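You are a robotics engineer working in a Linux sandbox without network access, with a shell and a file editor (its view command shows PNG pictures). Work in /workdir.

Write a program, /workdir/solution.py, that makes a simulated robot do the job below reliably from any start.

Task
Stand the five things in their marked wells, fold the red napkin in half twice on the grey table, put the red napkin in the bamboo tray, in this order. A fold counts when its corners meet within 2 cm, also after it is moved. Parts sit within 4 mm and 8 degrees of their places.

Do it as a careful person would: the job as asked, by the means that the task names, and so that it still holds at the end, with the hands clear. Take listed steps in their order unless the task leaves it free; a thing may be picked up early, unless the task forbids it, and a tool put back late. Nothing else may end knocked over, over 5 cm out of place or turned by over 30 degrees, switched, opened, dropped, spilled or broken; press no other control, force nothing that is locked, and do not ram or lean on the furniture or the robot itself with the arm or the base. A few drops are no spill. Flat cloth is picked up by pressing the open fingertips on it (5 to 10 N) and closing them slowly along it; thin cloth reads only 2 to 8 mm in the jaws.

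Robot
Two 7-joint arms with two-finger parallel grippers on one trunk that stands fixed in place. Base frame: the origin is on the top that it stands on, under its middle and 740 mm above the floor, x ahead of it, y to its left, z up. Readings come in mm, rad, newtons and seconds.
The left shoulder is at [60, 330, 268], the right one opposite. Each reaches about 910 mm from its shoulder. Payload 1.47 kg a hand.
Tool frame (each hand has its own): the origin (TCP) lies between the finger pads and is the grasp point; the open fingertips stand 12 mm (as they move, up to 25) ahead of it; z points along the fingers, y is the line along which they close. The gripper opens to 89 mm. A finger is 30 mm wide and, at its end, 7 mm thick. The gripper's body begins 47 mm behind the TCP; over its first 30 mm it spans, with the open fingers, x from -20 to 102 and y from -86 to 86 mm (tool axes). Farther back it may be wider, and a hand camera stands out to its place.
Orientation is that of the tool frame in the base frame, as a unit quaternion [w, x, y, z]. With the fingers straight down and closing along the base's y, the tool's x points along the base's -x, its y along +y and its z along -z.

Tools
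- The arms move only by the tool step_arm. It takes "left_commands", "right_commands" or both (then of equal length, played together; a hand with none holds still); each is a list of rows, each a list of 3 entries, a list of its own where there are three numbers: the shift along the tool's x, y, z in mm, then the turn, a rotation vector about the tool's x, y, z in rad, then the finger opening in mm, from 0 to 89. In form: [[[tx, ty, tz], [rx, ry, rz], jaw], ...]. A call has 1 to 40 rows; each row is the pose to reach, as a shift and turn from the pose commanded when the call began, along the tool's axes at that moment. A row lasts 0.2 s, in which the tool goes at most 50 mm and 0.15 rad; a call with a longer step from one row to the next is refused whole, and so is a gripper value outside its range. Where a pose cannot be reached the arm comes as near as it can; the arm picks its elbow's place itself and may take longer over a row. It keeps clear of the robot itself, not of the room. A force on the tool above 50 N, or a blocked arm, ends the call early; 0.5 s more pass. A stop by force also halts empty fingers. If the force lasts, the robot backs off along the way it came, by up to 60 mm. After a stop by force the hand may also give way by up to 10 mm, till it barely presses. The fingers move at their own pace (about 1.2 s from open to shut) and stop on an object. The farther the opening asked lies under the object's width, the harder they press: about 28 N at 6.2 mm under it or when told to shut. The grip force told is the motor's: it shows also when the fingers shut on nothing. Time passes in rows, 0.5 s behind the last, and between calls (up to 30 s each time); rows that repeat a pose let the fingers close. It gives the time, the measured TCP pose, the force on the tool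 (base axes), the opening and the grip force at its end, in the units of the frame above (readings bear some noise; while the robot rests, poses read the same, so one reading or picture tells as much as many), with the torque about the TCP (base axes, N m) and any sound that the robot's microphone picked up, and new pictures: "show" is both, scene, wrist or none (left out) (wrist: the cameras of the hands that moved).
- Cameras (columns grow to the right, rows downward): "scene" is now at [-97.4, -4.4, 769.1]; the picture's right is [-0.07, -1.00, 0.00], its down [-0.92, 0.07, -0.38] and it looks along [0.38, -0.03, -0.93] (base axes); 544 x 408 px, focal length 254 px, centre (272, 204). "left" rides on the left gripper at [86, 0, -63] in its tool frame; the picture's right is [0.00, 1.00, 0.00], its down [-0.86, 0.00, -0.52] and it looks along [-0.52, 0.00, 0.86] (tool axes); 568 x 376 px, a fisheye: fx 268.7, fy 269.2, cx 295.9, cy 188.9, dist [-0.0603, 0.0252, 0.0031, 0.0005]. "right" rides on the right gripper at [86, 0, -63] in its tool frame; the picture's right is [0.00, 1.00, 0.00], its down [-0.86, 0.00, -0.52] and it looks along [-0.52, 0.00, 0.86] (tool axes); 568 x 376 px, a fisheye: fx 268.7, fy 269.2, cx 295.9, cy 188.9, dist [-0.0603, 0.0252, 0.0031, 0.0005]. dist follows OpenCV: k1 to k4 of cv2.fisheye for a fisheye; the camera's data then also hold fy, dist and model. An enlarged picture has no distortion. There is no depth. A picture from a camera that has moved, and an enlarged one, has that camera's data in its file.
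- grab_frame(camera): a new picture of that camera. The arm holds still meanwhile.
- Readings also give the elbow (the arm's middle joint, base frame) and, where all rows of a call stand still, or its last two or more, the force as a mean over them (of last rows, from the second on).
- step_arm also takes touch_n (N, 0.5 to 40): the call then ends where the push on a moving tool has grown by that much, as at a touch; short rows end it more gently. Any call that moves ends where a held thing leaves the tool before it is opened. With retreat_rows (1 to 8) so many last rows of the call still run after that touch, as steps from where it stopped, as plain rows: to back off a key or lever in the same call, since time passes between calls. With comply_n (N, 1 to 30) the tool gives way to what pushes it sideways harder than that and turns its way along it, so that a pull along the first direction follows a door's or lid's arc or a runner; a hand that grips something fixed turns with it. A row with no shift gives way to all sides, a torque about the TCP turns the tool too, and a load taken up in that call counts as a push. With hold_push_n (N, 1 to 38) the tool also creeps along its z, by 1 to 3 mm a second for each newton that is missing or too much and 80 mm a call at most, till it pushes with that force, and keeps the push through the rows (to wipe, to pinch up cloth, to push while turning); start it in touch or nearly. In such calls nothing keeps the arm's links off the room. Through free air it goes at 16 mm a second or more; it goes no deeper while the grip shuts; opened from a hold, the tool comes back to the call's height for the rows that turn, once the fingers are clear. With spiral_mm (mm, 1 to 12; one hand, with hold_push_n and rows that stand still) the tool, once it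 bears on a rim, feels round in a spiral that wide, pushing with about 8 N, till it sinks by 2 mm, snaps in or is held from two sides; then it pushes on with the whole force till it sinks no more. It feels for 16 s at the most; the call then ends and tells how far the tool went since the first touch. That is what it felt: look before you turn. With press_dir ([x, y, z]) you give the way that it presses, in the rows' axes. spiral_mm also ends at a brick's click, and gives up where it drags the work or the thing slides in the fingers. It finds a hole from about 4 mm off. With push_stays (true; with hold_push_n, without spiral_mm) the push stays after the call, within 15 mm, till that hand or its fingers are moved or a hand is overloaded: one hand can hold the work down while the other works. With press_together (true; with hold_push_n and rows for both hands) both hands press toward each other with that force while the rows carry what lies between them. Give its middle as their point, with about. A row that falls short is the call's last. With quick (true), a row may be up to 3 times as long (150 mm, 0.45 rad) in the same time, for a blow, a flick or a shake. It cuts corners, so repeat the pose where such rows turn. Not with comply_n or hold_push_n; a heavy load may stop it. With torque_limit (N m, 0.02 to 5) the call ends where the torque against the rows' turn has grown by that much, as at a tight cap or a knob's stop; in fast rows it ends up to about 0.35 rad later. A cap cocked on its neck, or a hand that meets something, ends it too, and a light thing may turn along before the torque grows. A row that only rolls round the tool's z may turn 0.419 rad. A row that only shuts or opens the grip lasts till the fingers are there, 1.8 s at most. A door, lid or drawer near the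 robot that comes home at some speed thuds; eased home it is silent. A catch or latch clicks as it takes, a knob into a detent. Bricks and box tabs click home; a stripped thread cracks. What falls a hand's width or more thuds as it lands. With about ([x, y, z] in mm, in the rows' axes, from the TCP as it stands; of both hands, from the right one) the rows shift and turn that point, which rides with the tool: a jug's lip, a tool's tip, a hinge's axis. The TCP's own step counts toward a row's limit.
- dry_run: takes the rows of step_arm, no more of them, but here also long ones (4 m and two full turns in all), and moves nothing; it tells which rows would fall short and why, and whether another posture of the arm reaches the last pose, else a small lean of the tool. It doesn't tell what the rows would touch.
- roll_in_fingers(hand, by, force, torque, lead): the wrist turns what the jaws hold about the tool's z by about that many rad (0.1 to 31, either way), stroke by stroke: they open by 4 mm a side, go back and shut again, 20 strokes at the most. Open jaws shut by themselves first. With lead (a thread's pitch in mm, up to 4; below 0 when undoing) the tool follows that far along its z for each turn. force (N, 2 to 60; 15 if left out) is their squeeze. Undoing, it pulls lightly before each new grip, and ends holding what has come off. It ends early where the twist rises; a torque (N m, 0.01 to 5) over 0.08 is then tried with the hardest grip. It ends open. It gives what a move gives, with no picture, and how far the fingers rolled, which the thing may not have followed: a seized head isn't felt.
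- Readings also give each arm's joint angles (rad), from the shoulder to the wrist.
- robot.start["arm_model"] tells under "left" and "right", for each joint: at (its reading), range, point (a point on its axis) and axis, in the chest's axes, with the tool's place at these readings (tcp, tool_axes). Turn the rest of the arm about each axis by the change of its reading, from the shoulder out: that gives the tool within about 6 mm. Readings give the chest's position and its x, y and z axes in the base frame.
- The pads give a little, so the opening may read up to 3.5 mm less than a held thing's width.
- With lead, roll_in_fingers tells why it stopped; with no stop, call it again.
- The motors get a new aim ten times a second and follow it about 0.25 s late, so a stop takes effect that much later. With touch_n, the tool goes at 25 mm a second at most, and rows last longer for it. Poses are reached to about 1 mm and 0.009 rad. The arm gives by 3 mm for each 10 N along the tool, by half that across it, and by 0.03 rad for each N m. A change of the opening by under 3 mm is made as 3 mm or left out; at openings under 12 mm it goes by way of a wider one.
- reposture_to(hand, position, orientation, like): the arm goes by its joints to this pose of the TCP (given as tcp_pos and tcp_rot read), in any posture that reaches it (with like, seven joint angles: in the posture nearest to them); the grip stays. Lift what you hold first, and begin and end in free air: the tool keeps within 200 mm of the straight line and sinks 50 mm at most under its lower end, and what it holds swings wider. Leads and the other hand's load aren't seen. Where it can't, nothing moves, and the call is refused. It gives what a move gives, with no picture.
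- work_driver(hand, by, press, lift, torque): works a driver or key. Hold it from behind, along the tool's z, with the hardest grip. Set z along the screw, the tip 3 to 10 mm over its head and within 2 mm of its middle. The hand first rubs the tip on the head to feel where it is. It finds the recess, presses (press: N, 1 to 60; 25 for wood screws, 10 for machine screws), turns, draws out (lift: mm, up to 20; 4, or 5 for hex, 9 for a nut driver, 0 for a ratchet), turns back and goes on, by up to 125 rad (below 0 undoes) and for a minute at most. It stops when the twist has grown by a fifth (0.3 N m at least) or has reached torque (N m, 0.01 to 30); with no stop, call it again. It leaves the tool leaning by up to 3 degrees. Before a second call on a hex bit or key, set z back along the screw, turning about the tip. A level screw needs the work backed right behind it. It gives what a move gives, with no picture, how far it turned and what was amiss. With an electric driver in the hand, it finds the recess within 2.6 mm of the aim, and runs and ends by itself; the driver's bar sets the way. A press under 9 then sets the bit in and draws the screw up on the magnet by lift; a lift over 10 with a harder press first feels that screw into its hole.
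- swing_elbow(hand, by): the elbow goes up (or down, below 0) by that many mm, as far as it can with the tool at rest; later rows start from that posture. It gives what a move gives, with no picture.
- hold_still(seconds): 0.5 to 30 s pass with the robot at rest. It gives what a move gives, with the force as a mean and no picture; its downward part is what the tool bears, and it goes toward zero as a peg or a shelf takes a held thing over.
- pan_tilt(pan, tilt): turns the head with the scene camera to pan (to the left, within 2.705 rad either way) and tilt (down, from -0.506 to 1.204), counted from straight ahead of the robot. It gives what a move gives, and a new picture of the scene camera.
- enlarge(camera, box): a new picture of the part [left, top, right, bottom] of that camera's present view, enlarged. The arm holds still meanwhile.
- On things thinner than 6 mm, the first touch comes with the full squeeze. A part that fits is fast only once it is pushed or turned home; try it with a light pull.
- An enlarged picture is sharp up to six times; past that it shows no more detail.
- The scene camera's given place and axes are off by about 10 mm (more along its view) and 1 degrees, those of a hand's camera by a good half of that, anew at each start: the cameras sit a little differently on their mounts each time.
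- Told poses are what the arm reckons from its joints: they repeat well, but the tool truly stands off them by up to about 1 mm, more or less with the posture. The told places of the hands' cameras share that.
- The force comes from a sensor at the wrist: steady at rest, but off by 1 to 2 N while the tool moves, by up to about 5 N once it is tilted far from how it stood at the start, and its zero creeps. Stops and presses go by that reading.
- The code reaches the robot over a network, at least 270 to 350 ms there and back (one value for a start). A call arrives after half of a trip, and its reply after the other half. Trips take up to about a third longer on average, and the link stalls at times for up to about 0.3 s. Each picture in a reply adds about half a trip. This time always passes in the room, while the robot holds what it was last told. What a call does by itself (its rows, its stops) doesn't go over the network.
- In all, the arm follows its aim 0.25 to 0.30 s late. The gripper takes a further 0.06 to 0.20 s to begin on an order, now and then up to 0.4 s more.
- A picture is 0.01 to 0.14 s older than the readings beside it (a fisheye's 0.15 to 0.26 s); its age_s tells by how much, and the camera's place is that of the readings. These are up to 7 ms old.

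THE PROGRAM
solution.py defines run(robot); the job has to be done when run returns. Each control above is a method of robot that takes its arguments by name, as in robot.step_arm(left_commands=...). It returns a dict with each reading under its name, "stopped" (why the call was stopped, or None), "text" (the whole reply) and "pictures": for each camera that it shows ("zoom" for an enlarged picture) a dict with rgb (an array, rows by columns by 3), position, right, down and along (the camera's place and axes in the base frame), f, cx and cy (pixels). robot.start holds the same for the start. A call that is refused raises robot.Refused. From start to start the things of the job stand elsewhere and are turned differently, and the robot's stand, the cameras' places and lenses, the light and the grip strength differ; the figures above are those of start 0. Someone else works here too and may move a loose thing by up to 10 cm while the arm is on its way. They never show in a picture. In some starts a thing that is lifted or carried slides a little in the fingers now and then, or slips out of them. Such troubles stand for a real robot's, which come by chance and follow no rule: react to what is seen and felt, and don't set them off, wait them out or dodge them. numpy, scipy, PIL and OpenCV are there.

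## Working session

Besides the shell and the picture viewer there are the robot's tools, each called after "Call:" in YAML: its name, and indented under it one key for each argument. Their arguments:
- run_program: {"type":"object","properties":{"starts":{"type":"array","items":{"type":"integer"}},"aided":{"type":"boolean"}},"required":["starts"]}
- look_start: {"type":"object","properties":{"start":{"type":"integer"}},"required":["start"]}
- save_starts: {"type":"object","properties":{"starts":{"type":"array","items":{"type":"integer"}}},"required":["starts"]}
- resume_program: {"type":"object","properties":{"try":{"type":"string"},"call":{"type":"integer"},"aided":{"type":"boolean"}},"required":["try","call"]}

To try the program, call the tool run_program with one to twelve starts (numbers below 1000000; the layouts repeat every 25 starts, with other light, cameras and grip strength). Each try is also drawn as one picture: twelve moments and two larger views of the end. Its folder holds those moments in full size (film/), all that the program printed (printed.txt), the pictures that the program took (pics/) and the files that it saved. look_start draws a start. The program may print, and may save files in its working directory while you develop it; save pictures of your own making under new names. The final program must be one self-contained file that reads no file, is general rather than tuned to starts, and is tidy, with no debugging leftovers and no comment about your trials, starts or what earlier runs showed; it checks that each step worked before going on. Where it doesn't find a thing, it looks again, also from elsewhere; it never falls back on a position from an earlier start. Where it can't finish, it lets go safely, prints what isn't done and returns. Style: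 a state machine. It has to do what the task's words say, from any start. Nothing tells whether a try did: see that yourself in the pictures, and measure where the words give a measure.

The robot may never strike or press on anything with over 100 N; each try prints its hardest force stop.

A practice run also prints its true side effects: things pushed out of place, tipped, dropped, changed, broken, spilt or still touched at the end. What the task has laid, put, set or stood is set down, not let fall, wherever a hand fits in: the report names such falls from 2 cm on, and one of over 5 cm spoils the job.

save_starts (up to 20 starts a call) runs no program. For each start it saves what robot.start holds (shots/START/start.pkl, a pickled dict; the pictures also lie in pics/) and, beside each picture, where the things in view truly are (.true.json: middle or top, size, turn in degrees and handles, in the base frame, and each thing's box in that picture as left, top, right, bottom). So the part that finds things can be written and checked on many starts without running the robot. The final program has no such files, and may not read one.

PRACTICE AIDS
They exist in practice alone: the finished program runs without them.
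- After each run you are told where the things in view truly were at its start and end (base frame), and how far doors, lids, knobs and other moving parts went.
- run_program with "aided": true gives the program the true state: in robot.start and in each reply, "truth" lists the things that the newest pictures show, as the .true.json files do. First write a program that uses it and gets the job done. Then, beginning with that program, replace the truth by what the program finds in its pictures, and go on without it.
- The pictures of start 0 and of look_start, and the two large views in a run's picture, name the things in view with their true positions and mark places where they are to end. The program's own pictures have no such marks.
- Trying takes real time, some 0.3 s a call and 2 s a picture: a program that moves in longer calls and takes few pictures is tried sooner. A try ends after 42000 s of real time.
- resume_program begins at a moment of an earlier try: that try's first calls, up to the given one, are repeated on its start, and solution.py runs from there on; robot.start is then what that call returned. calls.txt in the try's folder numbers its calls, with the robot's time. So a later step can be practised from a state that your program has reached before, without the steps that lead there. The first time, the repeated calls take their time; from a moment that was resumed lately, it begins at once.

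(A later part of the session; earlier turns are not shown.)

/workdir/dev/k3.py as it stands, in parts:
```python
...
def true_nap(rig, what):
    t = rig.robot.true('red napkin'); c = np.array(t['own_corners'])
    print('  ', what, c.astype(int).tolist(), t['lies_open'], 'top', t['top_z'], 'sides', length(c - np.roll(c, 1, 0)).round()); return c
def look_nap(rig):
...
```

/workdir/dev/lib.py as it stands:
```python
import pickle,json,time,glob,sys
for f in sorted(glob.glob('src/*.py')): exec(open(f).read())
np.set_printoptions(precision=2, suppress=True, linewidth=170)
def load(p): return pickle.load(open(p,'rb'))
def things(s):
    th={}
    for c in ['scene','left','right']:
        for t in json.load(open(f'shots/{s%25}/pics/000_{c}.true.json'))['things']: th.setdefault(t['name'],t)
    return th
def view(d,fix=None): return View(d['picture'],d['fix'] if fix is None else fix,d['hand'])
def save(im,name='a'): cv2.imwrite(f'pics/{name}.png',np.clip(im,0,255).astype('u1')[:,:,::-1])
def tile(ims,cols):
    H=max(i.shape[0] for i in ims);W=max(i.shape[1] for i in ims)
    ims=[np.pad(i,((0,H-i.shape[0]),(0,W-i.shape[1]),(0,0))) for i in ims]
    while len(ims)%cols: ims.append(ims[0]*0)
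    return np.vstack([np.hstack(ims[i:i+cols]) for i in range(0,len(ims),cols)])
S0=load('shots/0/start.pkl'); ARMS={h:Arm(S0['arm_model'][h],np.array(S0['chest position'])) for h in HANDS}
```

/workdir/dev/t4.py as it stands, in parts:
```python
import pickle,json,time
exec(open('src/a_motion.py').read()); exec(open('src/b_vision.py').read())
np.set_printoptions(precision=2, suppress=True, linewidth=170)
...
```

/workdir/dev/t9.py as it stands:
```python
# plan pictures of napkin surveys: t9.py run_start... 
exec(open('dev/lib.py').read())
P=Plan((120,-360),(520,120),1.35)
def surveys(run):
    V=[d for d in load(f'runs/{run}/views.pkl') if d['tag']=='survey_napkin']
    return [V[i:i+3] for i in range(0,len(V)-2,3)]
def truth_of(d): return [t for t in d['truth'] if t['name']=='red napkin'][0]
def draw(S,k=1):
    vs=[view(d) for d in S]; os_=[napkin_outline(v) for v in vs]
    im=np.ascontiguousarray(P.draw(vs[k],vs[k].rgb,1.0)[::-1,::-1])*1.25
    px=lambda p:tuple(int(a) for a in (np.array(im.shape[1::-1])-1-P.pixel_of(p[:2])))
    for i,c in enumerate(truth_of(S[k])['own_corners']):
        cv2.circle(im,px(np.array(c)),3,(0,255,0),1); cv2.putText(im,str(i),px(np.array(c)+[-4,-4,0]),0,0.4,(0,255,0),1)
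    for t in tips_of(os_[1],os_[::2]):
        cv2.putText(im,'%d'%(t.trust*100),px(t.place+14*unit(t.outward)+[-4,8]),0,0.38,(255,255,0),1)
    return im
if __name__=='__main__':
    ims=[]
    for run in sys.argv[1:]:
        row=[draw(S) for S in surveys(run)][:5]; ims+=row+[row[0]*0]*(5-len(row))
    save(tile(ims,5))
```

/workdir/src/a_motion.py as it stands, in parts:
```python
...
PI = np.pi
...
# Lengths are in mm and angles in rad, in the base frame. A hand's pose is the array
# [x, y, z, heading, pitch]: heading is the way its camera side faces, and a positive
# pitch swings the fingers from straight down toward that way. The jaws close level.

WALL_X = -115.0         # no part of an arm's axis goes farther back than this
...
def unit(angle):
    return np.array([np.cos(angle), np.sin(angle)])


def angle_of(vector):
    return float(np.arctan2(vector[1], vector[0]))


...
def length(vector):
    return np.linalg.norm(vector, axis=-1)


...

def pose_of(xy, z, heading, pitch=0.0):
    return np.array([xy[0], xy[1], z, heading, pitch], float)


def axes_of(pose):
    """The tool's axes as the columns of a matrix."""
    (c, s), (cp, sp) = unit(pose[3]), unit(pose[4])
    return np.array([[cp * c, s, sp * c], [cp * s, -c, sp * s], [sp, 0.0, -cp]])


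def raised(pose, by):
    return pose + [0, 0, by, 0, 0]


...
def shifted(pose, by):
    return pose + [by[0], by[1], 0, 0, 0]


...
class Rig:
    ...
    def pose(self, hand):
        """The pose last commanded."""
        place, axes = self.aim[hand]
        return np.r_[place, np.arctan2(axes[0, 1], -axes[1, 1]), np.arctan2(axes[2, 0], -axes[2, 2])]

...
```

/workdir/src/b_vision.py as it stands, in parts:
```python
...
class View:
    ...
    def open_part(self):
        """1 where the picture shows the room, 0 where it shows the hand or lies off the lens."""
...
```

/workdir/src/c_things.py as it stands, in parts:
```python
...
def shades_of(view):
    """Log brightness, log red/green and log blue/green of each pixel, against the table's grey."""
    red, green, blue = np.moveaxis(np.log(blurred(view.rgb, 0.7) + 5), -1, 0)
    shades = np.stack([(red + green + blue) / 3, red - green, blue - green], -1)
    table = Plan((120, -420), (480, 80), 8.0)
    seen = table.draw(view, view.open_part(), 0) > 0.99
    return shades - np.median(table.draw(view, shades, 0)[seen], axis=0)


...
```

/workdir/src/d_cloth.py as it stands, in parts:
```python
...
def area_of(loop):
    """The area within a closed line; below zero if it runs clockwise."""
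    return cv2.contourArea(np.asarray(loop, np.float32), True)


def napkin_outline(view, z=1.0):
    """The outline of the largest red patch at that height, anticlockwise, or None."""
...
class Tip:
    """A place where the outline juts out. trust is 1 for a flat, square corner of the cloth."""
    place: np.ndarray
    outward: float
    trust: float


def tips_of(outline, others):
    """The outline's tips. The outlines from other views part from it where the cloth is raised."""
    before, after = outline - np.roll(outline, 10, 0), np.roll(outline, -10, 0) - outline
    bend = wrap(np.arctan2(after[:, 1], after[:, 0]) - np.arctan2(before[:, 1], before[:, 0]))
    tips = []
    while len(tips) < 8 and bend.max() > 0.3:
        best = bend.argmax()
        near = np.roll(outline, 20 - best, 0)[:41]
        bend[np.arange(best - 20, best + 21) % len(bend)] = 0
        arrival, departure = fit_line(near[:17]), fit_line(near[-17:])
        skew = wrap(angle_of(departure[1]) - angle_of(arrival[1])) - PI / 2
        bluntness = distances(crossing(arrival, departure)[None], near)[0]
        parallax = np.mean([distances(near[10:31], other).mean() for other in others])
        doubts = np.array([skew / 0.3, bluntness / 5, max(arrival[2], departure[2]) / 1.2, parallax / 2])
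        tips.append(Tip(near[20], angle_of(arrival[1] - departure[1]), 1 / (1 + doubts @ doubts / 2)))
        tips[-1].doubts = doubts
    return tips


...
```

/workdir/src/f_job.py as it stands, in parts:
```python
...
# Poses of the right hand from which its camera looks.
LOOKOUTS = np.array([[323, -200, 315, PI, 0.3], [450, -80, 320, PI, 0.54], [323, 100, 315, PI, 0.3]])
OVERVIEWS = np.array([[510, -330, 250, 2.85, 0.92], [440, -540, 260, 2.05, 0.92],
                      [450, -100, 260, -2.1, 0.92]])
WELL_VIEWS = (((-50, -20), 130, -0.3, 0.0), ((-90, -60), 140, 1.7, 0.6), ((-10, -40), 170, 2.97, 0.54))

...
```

View /workdir/pics/m.png

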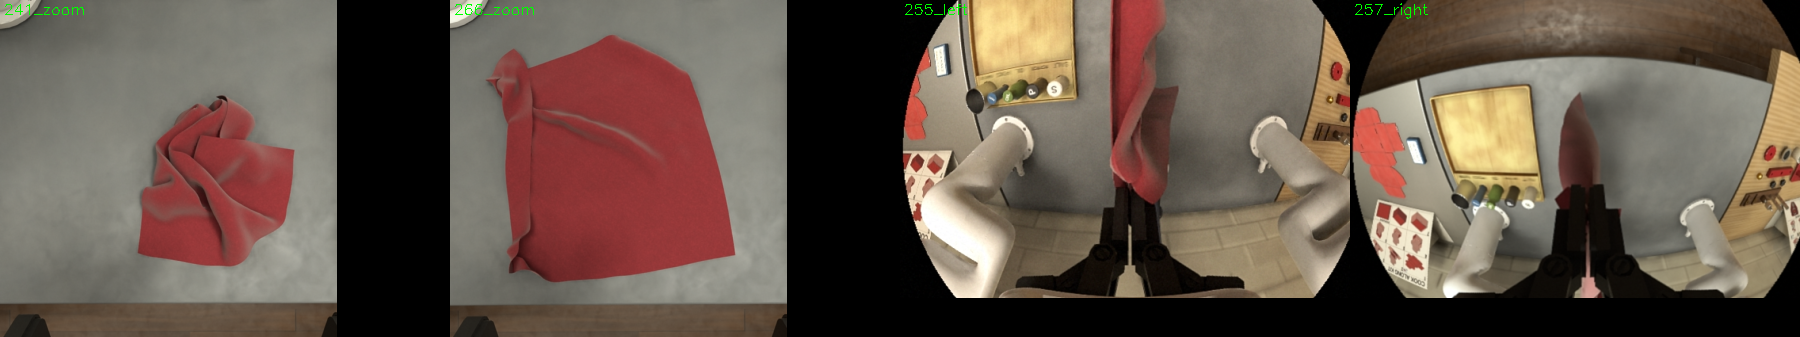

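```bash
cd /workdir; grep "corner\|^{" runs/024_start0/log.txt | cut -c1-170; python3 - <<'E'
import cv2,numpy as np
a=cv2.imread('/workdir/runs/024_start0/pics/266_zoom.png'); b=cv2.imread('/workdir/runs/024_start0/pics/255_left.png')
print(a.shape,b.shape)
a=cv2.resize(a,None,fx=700/a.shape[0],fy=700/a.shape[0],interpolation=cv2.INTER_CUBIC); b=cv2.resize(b[:,170:430],None,fx=700/376,fy=700/376,interpolation=cv2.INTER_CUBIC)
cv2.imwrite('/workdir/pics/a.png',np.hstack([a[:700],b[:700]]))
E
```

```text
{'left': array([311.34,  55.64,  33.  ,   4.62,   0.  ]), 'right': array([ 408.15, -122.93,   33.  ,    4.57,    0.  ])}
      left corner 2 in tool [-14.  13.  26.] gap 4.0 [ 0.6 -0.3  1.7]
      right corner 3 in tool [  5. -18.  26.] gap 1.6 [-0.4 -0.1  0.7]
      left corner 2 in tool [-23.  14.  27.] gap 1.6 [ 2.3 -0.7  0. ]
      right corner 3 in tool [-11. -21.  38.] gap 1.6 [-2.3  0.  -0.5]
      left corner 2 in tool [-26.  12.  31.] gap 1.6 [ 1.8 -0.2  1.8]
      right corner 3 in tool [-12. -20.  21.] gap 1.6 [-0.3  0.4  2.9]
    tips = [corner_tip(o, c[i]) for i in pair]
  File "solution.py", line 1319, in corner_tip
(568, 568, 3) (376, 568, 3)
```

View /workdir/pics/a.png

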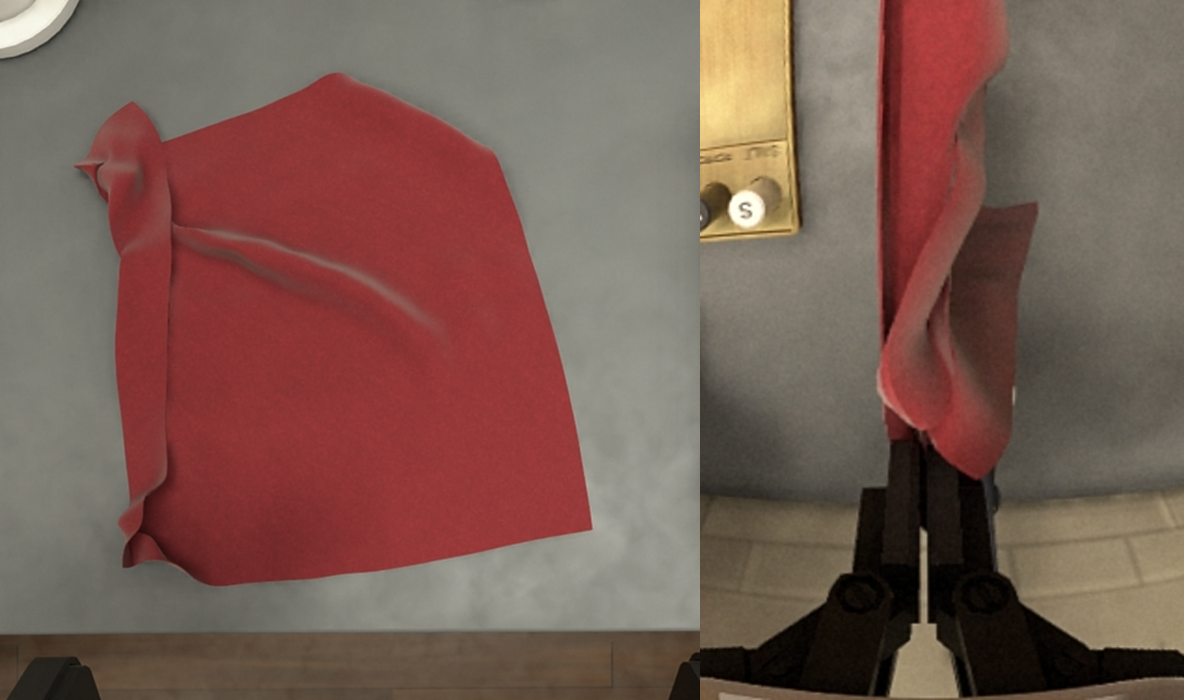

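```bash
cd /workdir && python3 - <<'E'
s=open('src/a_motion.py').read()
s=s.replace('''# [x, y, z, heading, pitch]: heading is the way its camera side faces, and a positive
# pitch swings the fingers from straight down toward that way. The jaws close level.
''','''# [x, y, z, heading, pitch, roll]: heading is the way its camera side faces. A positive pitch
# swings the fingers from straight down toward that way, a positive roll to the left of it.
''')
s=s.replace('''def pose_of(xy, z, heading, pitch=0.0):
    return np.array([xy[0], xy[1], z, heading, pitch], float)
''','''def pose_of(xy, z, heading, pitch=0.0, roll=0.0):
    return np.array([xy[0], xy[1], z, heading, pitch, roll], float)
''')
s=s.replace('''    (c, s), (cp, sp) = unit(pose[3]), unit(pose[4])
    return np.array([[cp * c, s, sp * c], [cp * s, -c, sp * s], [sp, 0.0, -cp]])
''','''    (c, s), (cp, sp), (cr, sr) = unit(pose[3:]).T
    pitched = np.array([[cp * c, s, sp * c], [cp * s, -c, sp * s], [sp, 0.0, -cp]])
    return pitched @ [[1, 0, 0], [0, cr, -sr], [0, sr, cr]]
''')
s=s.replace("return pose + [0, 0, by, 0, 0]","return pose + [0, 0, by, 0, 0, 0]").replace("return pose + [by[0], by[1], 0, 0, 0]","return pose + [by[0], by[1], 0, 0, 0, 0]")
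s=s.replace("return np.r_[place, np.arctan2(axes[0, 1], -axes[1, 1]), np.arctan2(axes[2, 0], -axes[2, 2])]","return np.r_[place, angle_of(axes[:, 0]), np.arcsin(axes[2, 0]), np.arctan2(-axes[2, 1], -axes[2, 2])]")
open('src/a_motion.py','w').write(s)
s=open('src/f_job.py').read()
a=s.index("LOOKOUTS = "); b=s.index("WELL_VIEWS")
s=s[:a]+'''LOOKOUTS = (pose_of((323, -200), 315, PI, 0.3), pose_of((450, -80), 320, PI, 0.54),
            pose_of((323, 100), 315, PI, 0.3))
OVERVIEWS = (pose_of((510, -330), 250, 2.85, 0.92), pose_of((440, -540), 260, 2.05, 0.92),
             pose_of((450, -100), 260, -2.1, 0.92))
'''+s[b:]
open('src/f_job.py','w').write(s)
s=open('src/c_things.py').read()
s=s.replace('''    seen = table.draw(view, view.open_part(), 0) > 0.99
    return shades - np.median(table.draw(view, shades, 0)[seen], axis=0)
''','''    samples = table.draw(view, shades, 0)[table.draw(view, view.open_part(), 0) > 0.99]
    unred = samples[:, 1] < np.percentile(samples[:, 1], 10) + 0.25
    return shades - np.median(samples[unred], axis=0)
''')
open('src/c_things.py','w').write(s)
s=open('src/d_cloth.py').read()
s=s.replace('''    outward: float
    trust: float
''','''    outward: float
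    trust: float
    index: int      # in the outline
''').replace("1 / (1 + doubts @ doubts / 2)))","1 / (1 + doubts @ doubts / 2), best))")
open('src/d_cloth.py','w').write(s)
E
cat > dev/t10.py <<'E'
exec(open('dev/lib.py').read())
import os
src=open('dev/t9.py').read(); exec(src[src.index('P=Plan'):src.index("if __name__")])
D=[]
for run in sorted(os.path.basename(d) for a in sys.argv[1:] for d in glob.glob(f'runs/{a}_start*')):
    for k,S in enumerate(surveys(run)):
        o=[napkin_outline(view(d)) for d in S]; t=truth_of(S[1]); D.append((run,k,o,np.array(t['own_corners']),t['lies_open']))
pickle.dump(D,open('dev/outl.pkl','wb'))
print(np.array([np.sqrt(area_of(d[2][1])/d[4]) for d in D]).round())
rows=[]
for run,k,o,c,_ in D:
    for t in tips_of(o[1],o[::2]):
        d=length(c[:,:2]-t.place); rows.append((d.min(),*(t.doubts*[17.2,5,1.2,2]),t.trust))
R=np.array(rows)
print('true'); print(R[R[:,0]<13].round(1)[np.argsort(R[R[:,0]<13][:,1])].tolist())
F=R[R[:,0]>30]; print('false sharp'); print(F[(F[:,1]>-25)&(F[:,2]<12)].round(1).tolist())
E
python3 dev/t10.py 019 | sed 's/, /,/g'
```

```text
[332. 336. 333. 332. 322. 331. 333. 336. 334. 330. 330. 334. 335. 339. 336. 334. 336. 330. 333. 332. 336. 329. 327. 326.]
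true
[[9.1,-73.6,0.8,1.8,2.7,0.1],[3.6,-55.7,0.7,2.0,1.2,0.1],[12.0,-48.3,1.1,1.5,10.6,0.1],[11.6,-29.3,0.7,2.4,9.3,0.1],[10.2,-26.3,0.7,2.3,9.0,0.1],[3.2,-15.2,3.3,2.2,5.9,0.1],[4.5,-6.3,1.0,0.4,2.9,0.5],[2.6,-1.2,1.0,0.3,1.1,0.8],[5.9,-0.8,1.5,0.2,1.9,0.7],[10.5,-0.6,3.7,0.5,3.7,0.3],[3.9,0.1,1.8,0.4,1.3,0.8],[4.1,0.2,1.5,0.3,1.3,0.8],[5.2,0.8,1.7,0.9,2.4,0.5],[5.1,1.9,1.2,0.3,1.6,0.7],[4.2,3.0,2.4,0.3,1.8,0.6],[5.0,4.6,2.1,0.3,1.2,0.7],[5.0,5.2,2.7,0.3,1.8,0.6],[3.8,6.1,2.7,0.3,2.1,0.6],[7.6,6.3,2.1,1.7,4.3,0.2],[5.0,6.6,2.5,0.3,2.4,0.5],[5.4,10.8,5.5,0.4,1.7,0.4],[4.5,11.2,0.5,0.3,1.7,0.6],[10.4,17.9,3.8,0.8,4.3,0.2],[6.7,38.6,4.9,0.8,2.7,0.2],[4.0,49.4,6.1,0.6,3.0,0.1],[6.4,50.2,1.6,0.3,1.9,0.2],[7.6,51.0,16.1,2.3,2.8,0.1],[3.1,51.9,5.1,0.4,3.4,0.1],[4.2,52.1,6.3,0.6,3.2,0.1],[1.0,58.0,9.5,0.8,2.8,0.1],[7.1,58.1,11.9,0.4,2.5,0.1],[7.3,60.4,17.1,1.1,4.3,0.1],[12.9,63.7,6.6,0.3,5.6,0.1]]
false sharp
[[64.3,-16.9,1.1,2.7,6.8,0.1],[53.3,-19.0,1.3,1.1,6.3,0.1],[54.3,35.8,6.6,3.1,17.7,0.0],[54.4,-4.4,1.4,0.9,3.8,0.3],[117.6,-16.6,1.6,2.4,10.3,0.1],[125.4,-8.0,0.6,1.6,9.1,0.1],[126.7,5.0,0.2,1.8,7.8,0.1],[51.0,-24.1,1.1,1.4,20.1,0.0],[78.5,-14.1,0.7,1.1,6.1,0.2],[107.0,-14.0,4.4,0.6,10.8,0.1],[69.4,-0.0,2.1,0.4,6.4,0.2],[30.7,-2.3,4.2,0.4,3.7,0.3],[59.7,-1.9,5.2,1.0,9.2,0.1],[33.9,6.5,4.6,1.4,4.0,0.2],[32.4,22.9,5.8,1.5,5.7,0.1],[35.7,26.1,6.3,0.9,5.7,0.1],[77.5,-16.5,3.2,0.6,3.9,0.3],[34.2,-3.2,1.1,2.1,11.7,0.1],[35.4,2.3,2.0,0.9,4.2,0.3],[116.2,-2.8,0.5,2.5,7.5,0.1],[46.8,-0.3,0.8,0.6,2.4,0.5],[48.1,7.0,3.3,0.6,2.8,0.4],[61.9,-2.2,1.0,0.4,11.1,0.1],[120.4,6.7,6.3,0.7,8.1,0.1],[101.7,-1.2,3.8,0.5,5.4,0.2],[71.8,-24.9,1.1,2.4,8.7,0.1],[36.9,-15.2,1.0,1.4,3.5,0.3],[64.8,-17.7,2.0,0.5,2.3,0.4]]
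```

```bash
cd /workdir; ls; wc -l src/*.py dev/*.py; cat src/a_motion.py
```

```text
build.py
dev
pics
runs
shots
solution.py
src
start0
tab.py
   394 src/a_motion.py
   226 src/b_vision.py
   143 src/c_things.py
   100 src/d_cloth.py
   127 src/e_hands.py
   266 src/f_job.py
    51 dev/base.py
    21 dev/c1.py
    10 dev/e1.py
    16 dev/e2.py
    35 dev/e3.py
    29 dev/e4.py
    40 dev/e5.py
    30 dev/e6.py
    36 dev/e7.py
     5 dev/fix.py
     2 dev/fixed.py
    51 dev/k1.py
    36 dev/k2.py
    53 dev/k3.py
    37 dev/kin.py
    17 dev/lib.py
    44 dev/log.py
    12 dev/mont.py
    20 dev/p1.py
    18 dev/t1.py
    16 dev/t10.py
    10 dev/t2.py
    56 dev/t3.py
    16 dev/t4.py
    17 dev/t5.py
    21 dev/t6.py
    12 dev/t7.py
    11 dev/t8.py
    21 dev/t9.py
    43 dev/trace.py
     1 dev/whole.py
  2043 total
from collections import Counter
from dataclasses import dataclass, replace
from functools import lru_cache
from itertools import combinations, islice, product

import cv2
import numpy as np
from scipy.optimize import least_squares
from scipy.spatial.transform import Rotation

PI = np.pi
HANDS = ("left", "right")
UP = np.array([0.0, 0.0, 1.0])

# Lengths are in mm and angles in rad, in the base frame. A hand's pose is the array
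# [x, y, z, heading, pitch, roll]: heading is the way its camera side faces. A positive pitch
# swings the fingers from straight down toward that way, a positive roll to the left of it.

WALL_X = -115.0         # no part of an arm's axis goes farther back than this
FOOT_ROOM = 74.0        # the hand stays this far from the axis of an arm's foot
FINGERTIP = 23.5        # nearly shut fingertips stand this far ahead of the TCP
HOVER = 170.0           # at this height a hand is clear of all that stands on the table
LEFT_PARK = np.array([0, -0.1, -0.8, 2.0, 0, 1.3, -2.0])    # joint angles, clear of the tray


class Trouble(Exception):
    """A step did not work out."""


# ---------------------------------------------------------------- geometry

def unit(angle):
    return np.array([np.cos(angle), np.sin(angle)])


def angle_of(vector):
    return float(np.arctan2(vector[1], vector[0]))


def wrap(angle):
    return (angle + PI) % (2 * PI) - PI


def length(vector):
    return np.linalg.norm(vector, axis=-1)


def turned(points, angle):
    """Plane points turned about the origin."""
    c, s = np.cos(angle), np.sin(angle)
    return np.asarray(points) @ np.array([[c, s], [-s, c]])


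def at_height(points, z):
    points = np.asarray(points, float)
    return np.concatenate([points, np.zeros(points.shape[:-1] + (1,)) + z], axis=-1)


def ring(count):
    return unit(np.arange(count) * 2 * PI / count).T


def matrix_of(rotvec):
    return cv2.Rodrigues(np.asarray(rotvec, float))[0]


def rotvec_of(matrix):
    return Rotation.from_matrix(matrix).as_rotvec()


def pose_of(xy, z, heading, pitch=0.0, roll=0.0):
    return np.array([xy[0], xy[1], z, heading, pitch, roll], float)


def axes_of(pose):
    """The tool's axes as the columns of a matrix."""
    (c, s), (cp, sp), (cr, sr) = unit(pose[3:]).T
    pitched = np.array([[cp * c, s, sp * c], [cp * s, -c, sp * s], [sp, 0.0, -cp]])
    return pitched @ [[1, 0, 0], [0, cr, -sr], [0, sr, cr]]


def raised(pose, by):
    return pose + [0, 0, by, 0, 0, 0]


def hovering(pose):
    return raised(pose, max(0.0, HOVER - pose[2]))


def shifted(pose, by):
    return pose + [by[0], by[1], 0, 0, 0, 0]


def steps_between(start, goal, stride, turn=0.14):
    """Poses from after start up to goal, at most stride and turn apart."""
    change = goal - start
    count = int(np.ceil(max(length(change[:3]) / stride, length(change[3:]) / turn, 1)))
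    return [start + change * (i + 1) / count for i in range(count)]


@lru_cache
def hand_points(opening):
    """Points all over the fingers, knuckles and the body's near end, in the tool frame."""
    half = opening / 2
    parts = [((-15, 15), (half, half + 8), (6, FINGERTIP)),
             ((-15, 15), (half, half + 13), (-20, 5)),
             ((-15, 15), (half, half + 20), (-33, -20)),
             ((-15, 15), (half, half + 32), (-47, -34)),
             ((-20, 20), (0, max(half + 42, 60)), (-77, -47)),
             ((-42, 42), (0, 55), (-140, -80))]
    points = []
    for part in parts:
        lines = [np.linspace(a, b, int(np.ceil((b - a) / 11)) + 1) for a, b in part]
        points.append(np.stack(np.meshgrid(*lines), -1).reshape(-1, 3))
    points = np.vstack(points)
    return np.vstack([points, points * [1, -1, 1]])


def paced(starts, goals, stride):
    """Straight tracks of equal length that bring each hand through its goals, all in step."""
    tracks = {hand: [starts[hand]] for hand in goals}
    for stage in zip(*goals.values()):
        count = max(len(steps_between(track[-1], goal, stride)) for track, goal in zip(tracks.values(), stage))
        for track, goal in zip(tracks.values(), stage):
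            track += list(np.linspace(track[-1], goal, count + 1)[1:])
    return {hand: track[1:] for hand, track in tracks.items()}


# ---------------------------------------------------------------- arms

HAND_BALLS = np.array([[0, 0, 0, 25], [0, 28, -55, 32], [0, -28, -55, 32], [70, 0, -65, 36],
                       [0, 0, -110, 48], [0, 0, -180, 48]])     # middle and radius, in the tool frame


class Arm:
    """Kinematics of one arm, to foresee where its joints and its elbow will go."""

    def __init__(self, model, chest):
        self.zero = np.array(model["at"])
        self.low, self.high = np.array(model["range"]).T
        self.points = np.array(model["point"]) + chest
        self.axes = np.array(model["axis"]) / length(model["axis"])[:, None]
        self.tcp = np.array(model["tcp"]) + chest
        self.tool = np.array(model["tool_axes"]).T
        self.foot = self.points[0, :2]

    def forward(self, joints):
        """The TCP, the tool's axes, and a point and the direction of each joint's axis."""
        turn, shift = np.eye(3), np.zeros(3)
        points, axes = np.empty((7, 3)), np.empty((7, 3))
        for i in range(7):
            points[i], axes[i] = turn @ self.points[i] + shift, turn @ self.axes[i]
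            step = matrix_of(axes[i] * (joints[i] - self.zero[i]))
            turn, shift = step @ turn, step @ (shift - points[i]) + points[i]
        return turn @ self.tcp + shift, turn @ self.tool, points, axes

    def solve(self, pose, joints, free=np.ones(7), rounds=10):
        """Joint angles for the pose by least change of the free joints, or None."""
        want, usable = axes_of(pose), free
        for _ in range(rounds):
            tcp, tool, points, axes = self.forward(joints)
            error = np.r_[(pose[:3] - tcp) / 300, cv2.Rodrigues(want @ tool.T)[0].ravel()]
            if np.abs(error).max() < 2e-3:
                return joints
            jacobian = np.vstack([np.cross(axes, tcp - points).T / 300, axes.T]) * usable
            change = jacobian.T @ np.linalg.solve(jacobian @ jacobian.T + 1e-4 * np.eye(6), error)
            wanted = joints + change / max(1.0, 2 * np.abs(change).max())
            joints = np.clip(wanted, self.low + 0.05, self.high - 0.05)
            usable = usable * (joints == wanted)
        return None

    def is_sound(self, joints):
        """Whether there is such a posture and its elbow is off the wall."""
        return joints is not None and self.forward(joints)[2][2:5, 0].min() > WALL_X

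    def posture(self, pose):
        """Joint angles for the pose with the elbow as straight up as it can be, or None."""
        wrist = pose[:3] - 247 * axes_of(pose)[:, 2]
        bearing, side = angle_of(wrist[:2] - self.foot), np.sign(self.axes[0, 2])
        seed = np.array([side * bearing, 0, 0, 2.0, 0, 1.1, side * wrap(bearing - pose[3])])
        joints = self.solve(pose, seed, np.array([1, 1, 0, 1, 1, 1, 1]), 30)
        joints = self.solve(pose, seed, rounds=30) if joints is None else joints
        return joints if self.is_sound(joints) else None

    def follow(self, joints, poses):
        """Joint angles after the poses are followed in turn; None if that is unsound."""
        for pose in poses:
            joints = self.solve(pose, joints)
            if not self.is_sound(joints):
                return None
        return joints

    def meets_wall(self, joints, poses):
        """Whether following the poses would swing the elbow back toward the wall."""
        limit = min(WALL_X - 20, self.forward(joints)[2][2:5, 0].min() - 5)
        for pose in poses:
            joints = self.solve(pose, joints)
            if joints is None or self.forward(joints)[2][2:5, 0].min() < limit:
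                return joints is not None
        return False

    def foot_room(self, pose, opening):
        """How near the hand comes to the axis of its own arm's foot."""
        return length((hand_points(opening) @ axes_of(pose).T + pose[:3])[:, :2] - self.foot).min()

    def balls(self, joints):
        """Balls that fill the arm and its hand, as rows of middle and radius."""
        tcp, tool, points, _ = self.forward(joints)
        links = [np.linspace(points[a], points[b], 6) for a, b in ((1, 3), (3, 5))]
        column = np.linspace(at_height(self.foot, 0), points[1], 5)
        return np.vstack([np.c_[np.vstack([column, *links]), np.full(17, 48)],
                          np.c_[HAND_BALLS[:, :3] @ tool.T + tcp, HAND_BALLS[:, 3]]])

    def elbow_lean(self, joints):
        """How far the elbow stands beside the upright plane through shoulder and wrist."""
        points = self.forward(joints)[2][:, :2] - self.foot
        return abs(turned(points[3], -angle_of(points[4]))[1])


class Rig:
    """The robot's controls in terms of poses in the base frame."""

    def __init__(self, robot):
        self.robot = robot
        self.reading = robot.start
        chest = np.array(robot.start["chest position"])
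        self.arms = {hand: Arm(robot.start["arm_model"][hand], chest) for hand in HANDS}
        self.jaw = {hand: min(89.0, self.gap(hand)) for hand in HANDS}
        self.aim = {hand: self.measured(hand) for hand in HANDS}
        self.fix = {camera: np.zeros(6) for camera in HANDS + ("scene",)}

    def gap(self, hand):
        return float(self.reading[hand + "_finger_gap"])

    def force(self, hand):
        return np.array(self.reading[hand + "_force"], float)

    def joints(self, hand):
        return np.array(self.reading[hand + "_joint angles"], float)

    def measured(self, hand):
        w, x, y, z = self.reading[hand + "_tcp_rot"]
        return (np.array(self.reading[hand + "_tcp_pos"], float),
                Rotation.from_quat([x, y, z, w]).as_matrix())

    def pose(self, hand):
        """The pose last commanded."""
        place, axes = self.aim[hand]
        return np.r_[place, angle_of(axes[:, 0]), np.arcsin(axes[2, 0]), np.arctan2(-axes[2, 1], -axes[2, 2])]

    def rows(self, hand, poses, jaws):
        place, axes = self.aim[hand]
        return [[(axes.T @ (pose[:3] - place)).tolist(),
                 rotvec_of(axes.T @ axes_of(pose)).tolist(), float(jaw)]
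                for pose, jaw in zip(poses, jaws)]

    def play(self, tracks, jaws=None, **options):
        """Plays a list of poses for each hand, together. Returns why it stopped, or None.

        jaws gives a hand one opening, or one for each pose.
        """
        if any(self.arms[hand].meets_wall(self.joints(hand), poses) for hand, poses in tracks.items()):
            return "an elbow would meet the wall"
        count = max(len(poses) for poses in tracks.values())
        jaws = {hand: np.zeros(count) + (jaws or {}).get(hand, self.jaw[hand]) for hand in tracks}
        first = 0
        while first < count:
            last = min(count, first + 40)
            while max(abs(poses[last - 1][3] - poses[first][3]) for poses in tracks.values()) > 2.7:
                last -= 1
            commands = {hand + "_commands": self.rows(hand, poses[first:last], jaws[hand][first:last])
                        for hand, poses in tracks.items()}
            self.reading = self.robot.step_arm(**commands, **options)
            stopped = self.reading["stopped"]
            for hand, poses in tracks.items():
                self.jaw[hand] = float(jaws[hand][last - 1])
                self.aim[hand] = poses[last - 1][:3].copy(), axes_of(poses[last - 1])
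                if stopped or "hold_push_n" in options or self.lag(hand) > 6:
                    self.aim[hand] = self.measured(hand)
            if stopped:
                return stopped
            first = last
        return None

    def lag(self, hand):
        return float(length(self.measured(hand)[0] - self.aim[hand][0]))

    def lines(self, goals, stride=45.0):
        """Tracks in straight lines through each hand's goals, turning the short way to the first."""
        starts = {hand: self.pose(hand) for hand in goals}
        for hand, start in starts.items():
            start[3] = goals[hand][0][3] + wrap(start[3] - goals[hand][0][3])
        return paced(starts, goals, stride)

    def move(self, goals, stride=45.0, jaw=None):
        """Moves the hands in straight lines through their goals, and checks that they arrive."""
        stopped = self.play(self.lines(goals, stride), None if jaw is None else dict.fromkeys(goals, jaw))
        if stopped or any(length(self.measured(hand)[0] - poses[-1][:3]) > 6 for hand, poses in goals.items()):
            raise Trouble(stopped or "a hand fell short of its goal")

    def feel(self, goals, stride, force):
        """Moves the hands slowly toward their goals. Returns whether they met something."""
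        return bool(self.play(self.lines(goals, stride), touch_n=force))

    def set_jaws(self, hands, opening):
        self.play({hand: [self.pose(hand)] for hand in hands}, dict.fromkeys(hands, opening))

    def reaches(self, goals):
        """Whether the robot itself finds each hand's goals in reach, taken in turn."""
        commands = {hand + "_commands": self.rows(hand, poses, [self.jaw[hand]] * len(poses))
                    for hand, poses in goals.items()}
        return "short" not in self.robot.dry_run(**commands)["text"]

    def room_along(self, goals):
        """The least room between the arms while the hands go through their goals.

        It is below zero where an arm cannot follow.
        """
        tracks = paced({hand: poses[0] for hand, poses in goals.items()}, goals, 70)
        joints = {hand: self.arms[hand].posture(poses[0]) for hand, poses in goals.items()}
        room = np.inf
        for stage in zip(*tracks.values()):
            for hand, pose in zip(tracks, stage):
                if joints[hand] is not None:
                    joints[hand] = self.arms[hand].follow(joints[hand], [pose])
                if joints[hand] is None:
                    return -np.inf
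            if len(joints) == 2:
                one, other = (self.arms[hand].balls(joints[hand]) for hand in HANDS)
                room = min(room, (length(one[:, None, :3] - other[:, :3]) - one[:, 3:] - other[:, 3]).min())
            if room < 0:
                break
        return room

    def repose(self, hand, joints):
        """Brings an arm into a posture by its joints, through free air."""
        place, axes = self.arms[hand].forward(joints)[:2]
        x, y, z, w = Rotation.from_matrix(axes).as_quat()
        try:
            self.reading = self.robot.reposture_to(hand=hand, position=place.tolist(),
                                                   orientation=[w, x, y, z], like=joints.tolist())
        except self.robot.Refused as refusal:
            raise Trouble(f"the {hand} arm cannot change its posture: {refusal}")
        self.aim[hand] = place, axes
        if self.reading["stopped"] or self.lag(hand) > 6:
            self.aim[hand] = self.measured(hand)
            raise Trouble(f"the {hand} arm did not arrive")

    def park_left(self):
        if np.abs(self.joints("left") - LEFT_PARK).max() > 0.3:
            self.repose("left", LEFT_PARK)

    def route(self, hand, goal):
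        """A straight way to the goal that keeps the arm sound and its elbow up, or None."""
        arm, poses = self.arms[hand], self.lines({hand: [goal]})[hand]
        joints = arm.follow(self.joints(hand), poses)
        return poses if joints is not None and arm.elbow_lean(joints) < 90 else None

    def travel(self, hand, goal, jaw=None):
        """Takes an empty hand to a pose in free air: straight if it can, else by its joints."""
        poses = self.route(hand, goal)
        if poses is None or self.play({hand: poses}, None if jaw is None else {hand: jaw}) \
                or length(self.measured(hand)[0] - goal[:3]) > 6:
            joints = self.arms[hand].posture(goal)
            if joints is None:
                raise Trouble(f"the {hand} hand cannot reach its goal")
            self.repose(hand, joints)
            if jaw is not None and abs(jaw - self.gap(hand)) > 2:
                self.set_jaws([hand], jaw)

    def look(self, camera, around=None):
        """A new picture at rest: the whole view, or enlarged so that it just holds the points."""
        self.reading = self.robot.hold_still(seconds=0.5)
        if around is None:
            picture = self.robot.grab_frame(camera=camera)["pictures"][camera]
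        else:
            whole = self.foreseen(camera)
            pixels = whole.project(np.asarray(around, float))
            size = np.array(whole.rgb.shape[1::-1])
            box = np.r_[np.clip(pixels.min(0), 0, size - 20), np.clip(pixels.max(0) + 1, 20, size)]
            picture = self.robot.enlarge(camera=camera, box=[int(v) for v in box])["pictures"]["zoom"]
        return View(picture, self.fix[camera], self.hand_of(camera))

    def hand_of(self, camera):
        return (*self.measured(camera), self.gap(camera)) if camera in HANDS else None

    def foreseen(self, camera):
        """The camera's view from where it is now, with the picture taken at the start."""
        picture = dict(self.robot.start["pictures"][camera])
        if camera in HANDS:
            place, axes = self.measured(camera)
            picture["position"] = place + axes @ CAMERA_PLACE
            picture["right"], picture["down"], picture["along"] = CAMERA_AXES @ axes.T
        return View(picture, self.fix[camera])
```

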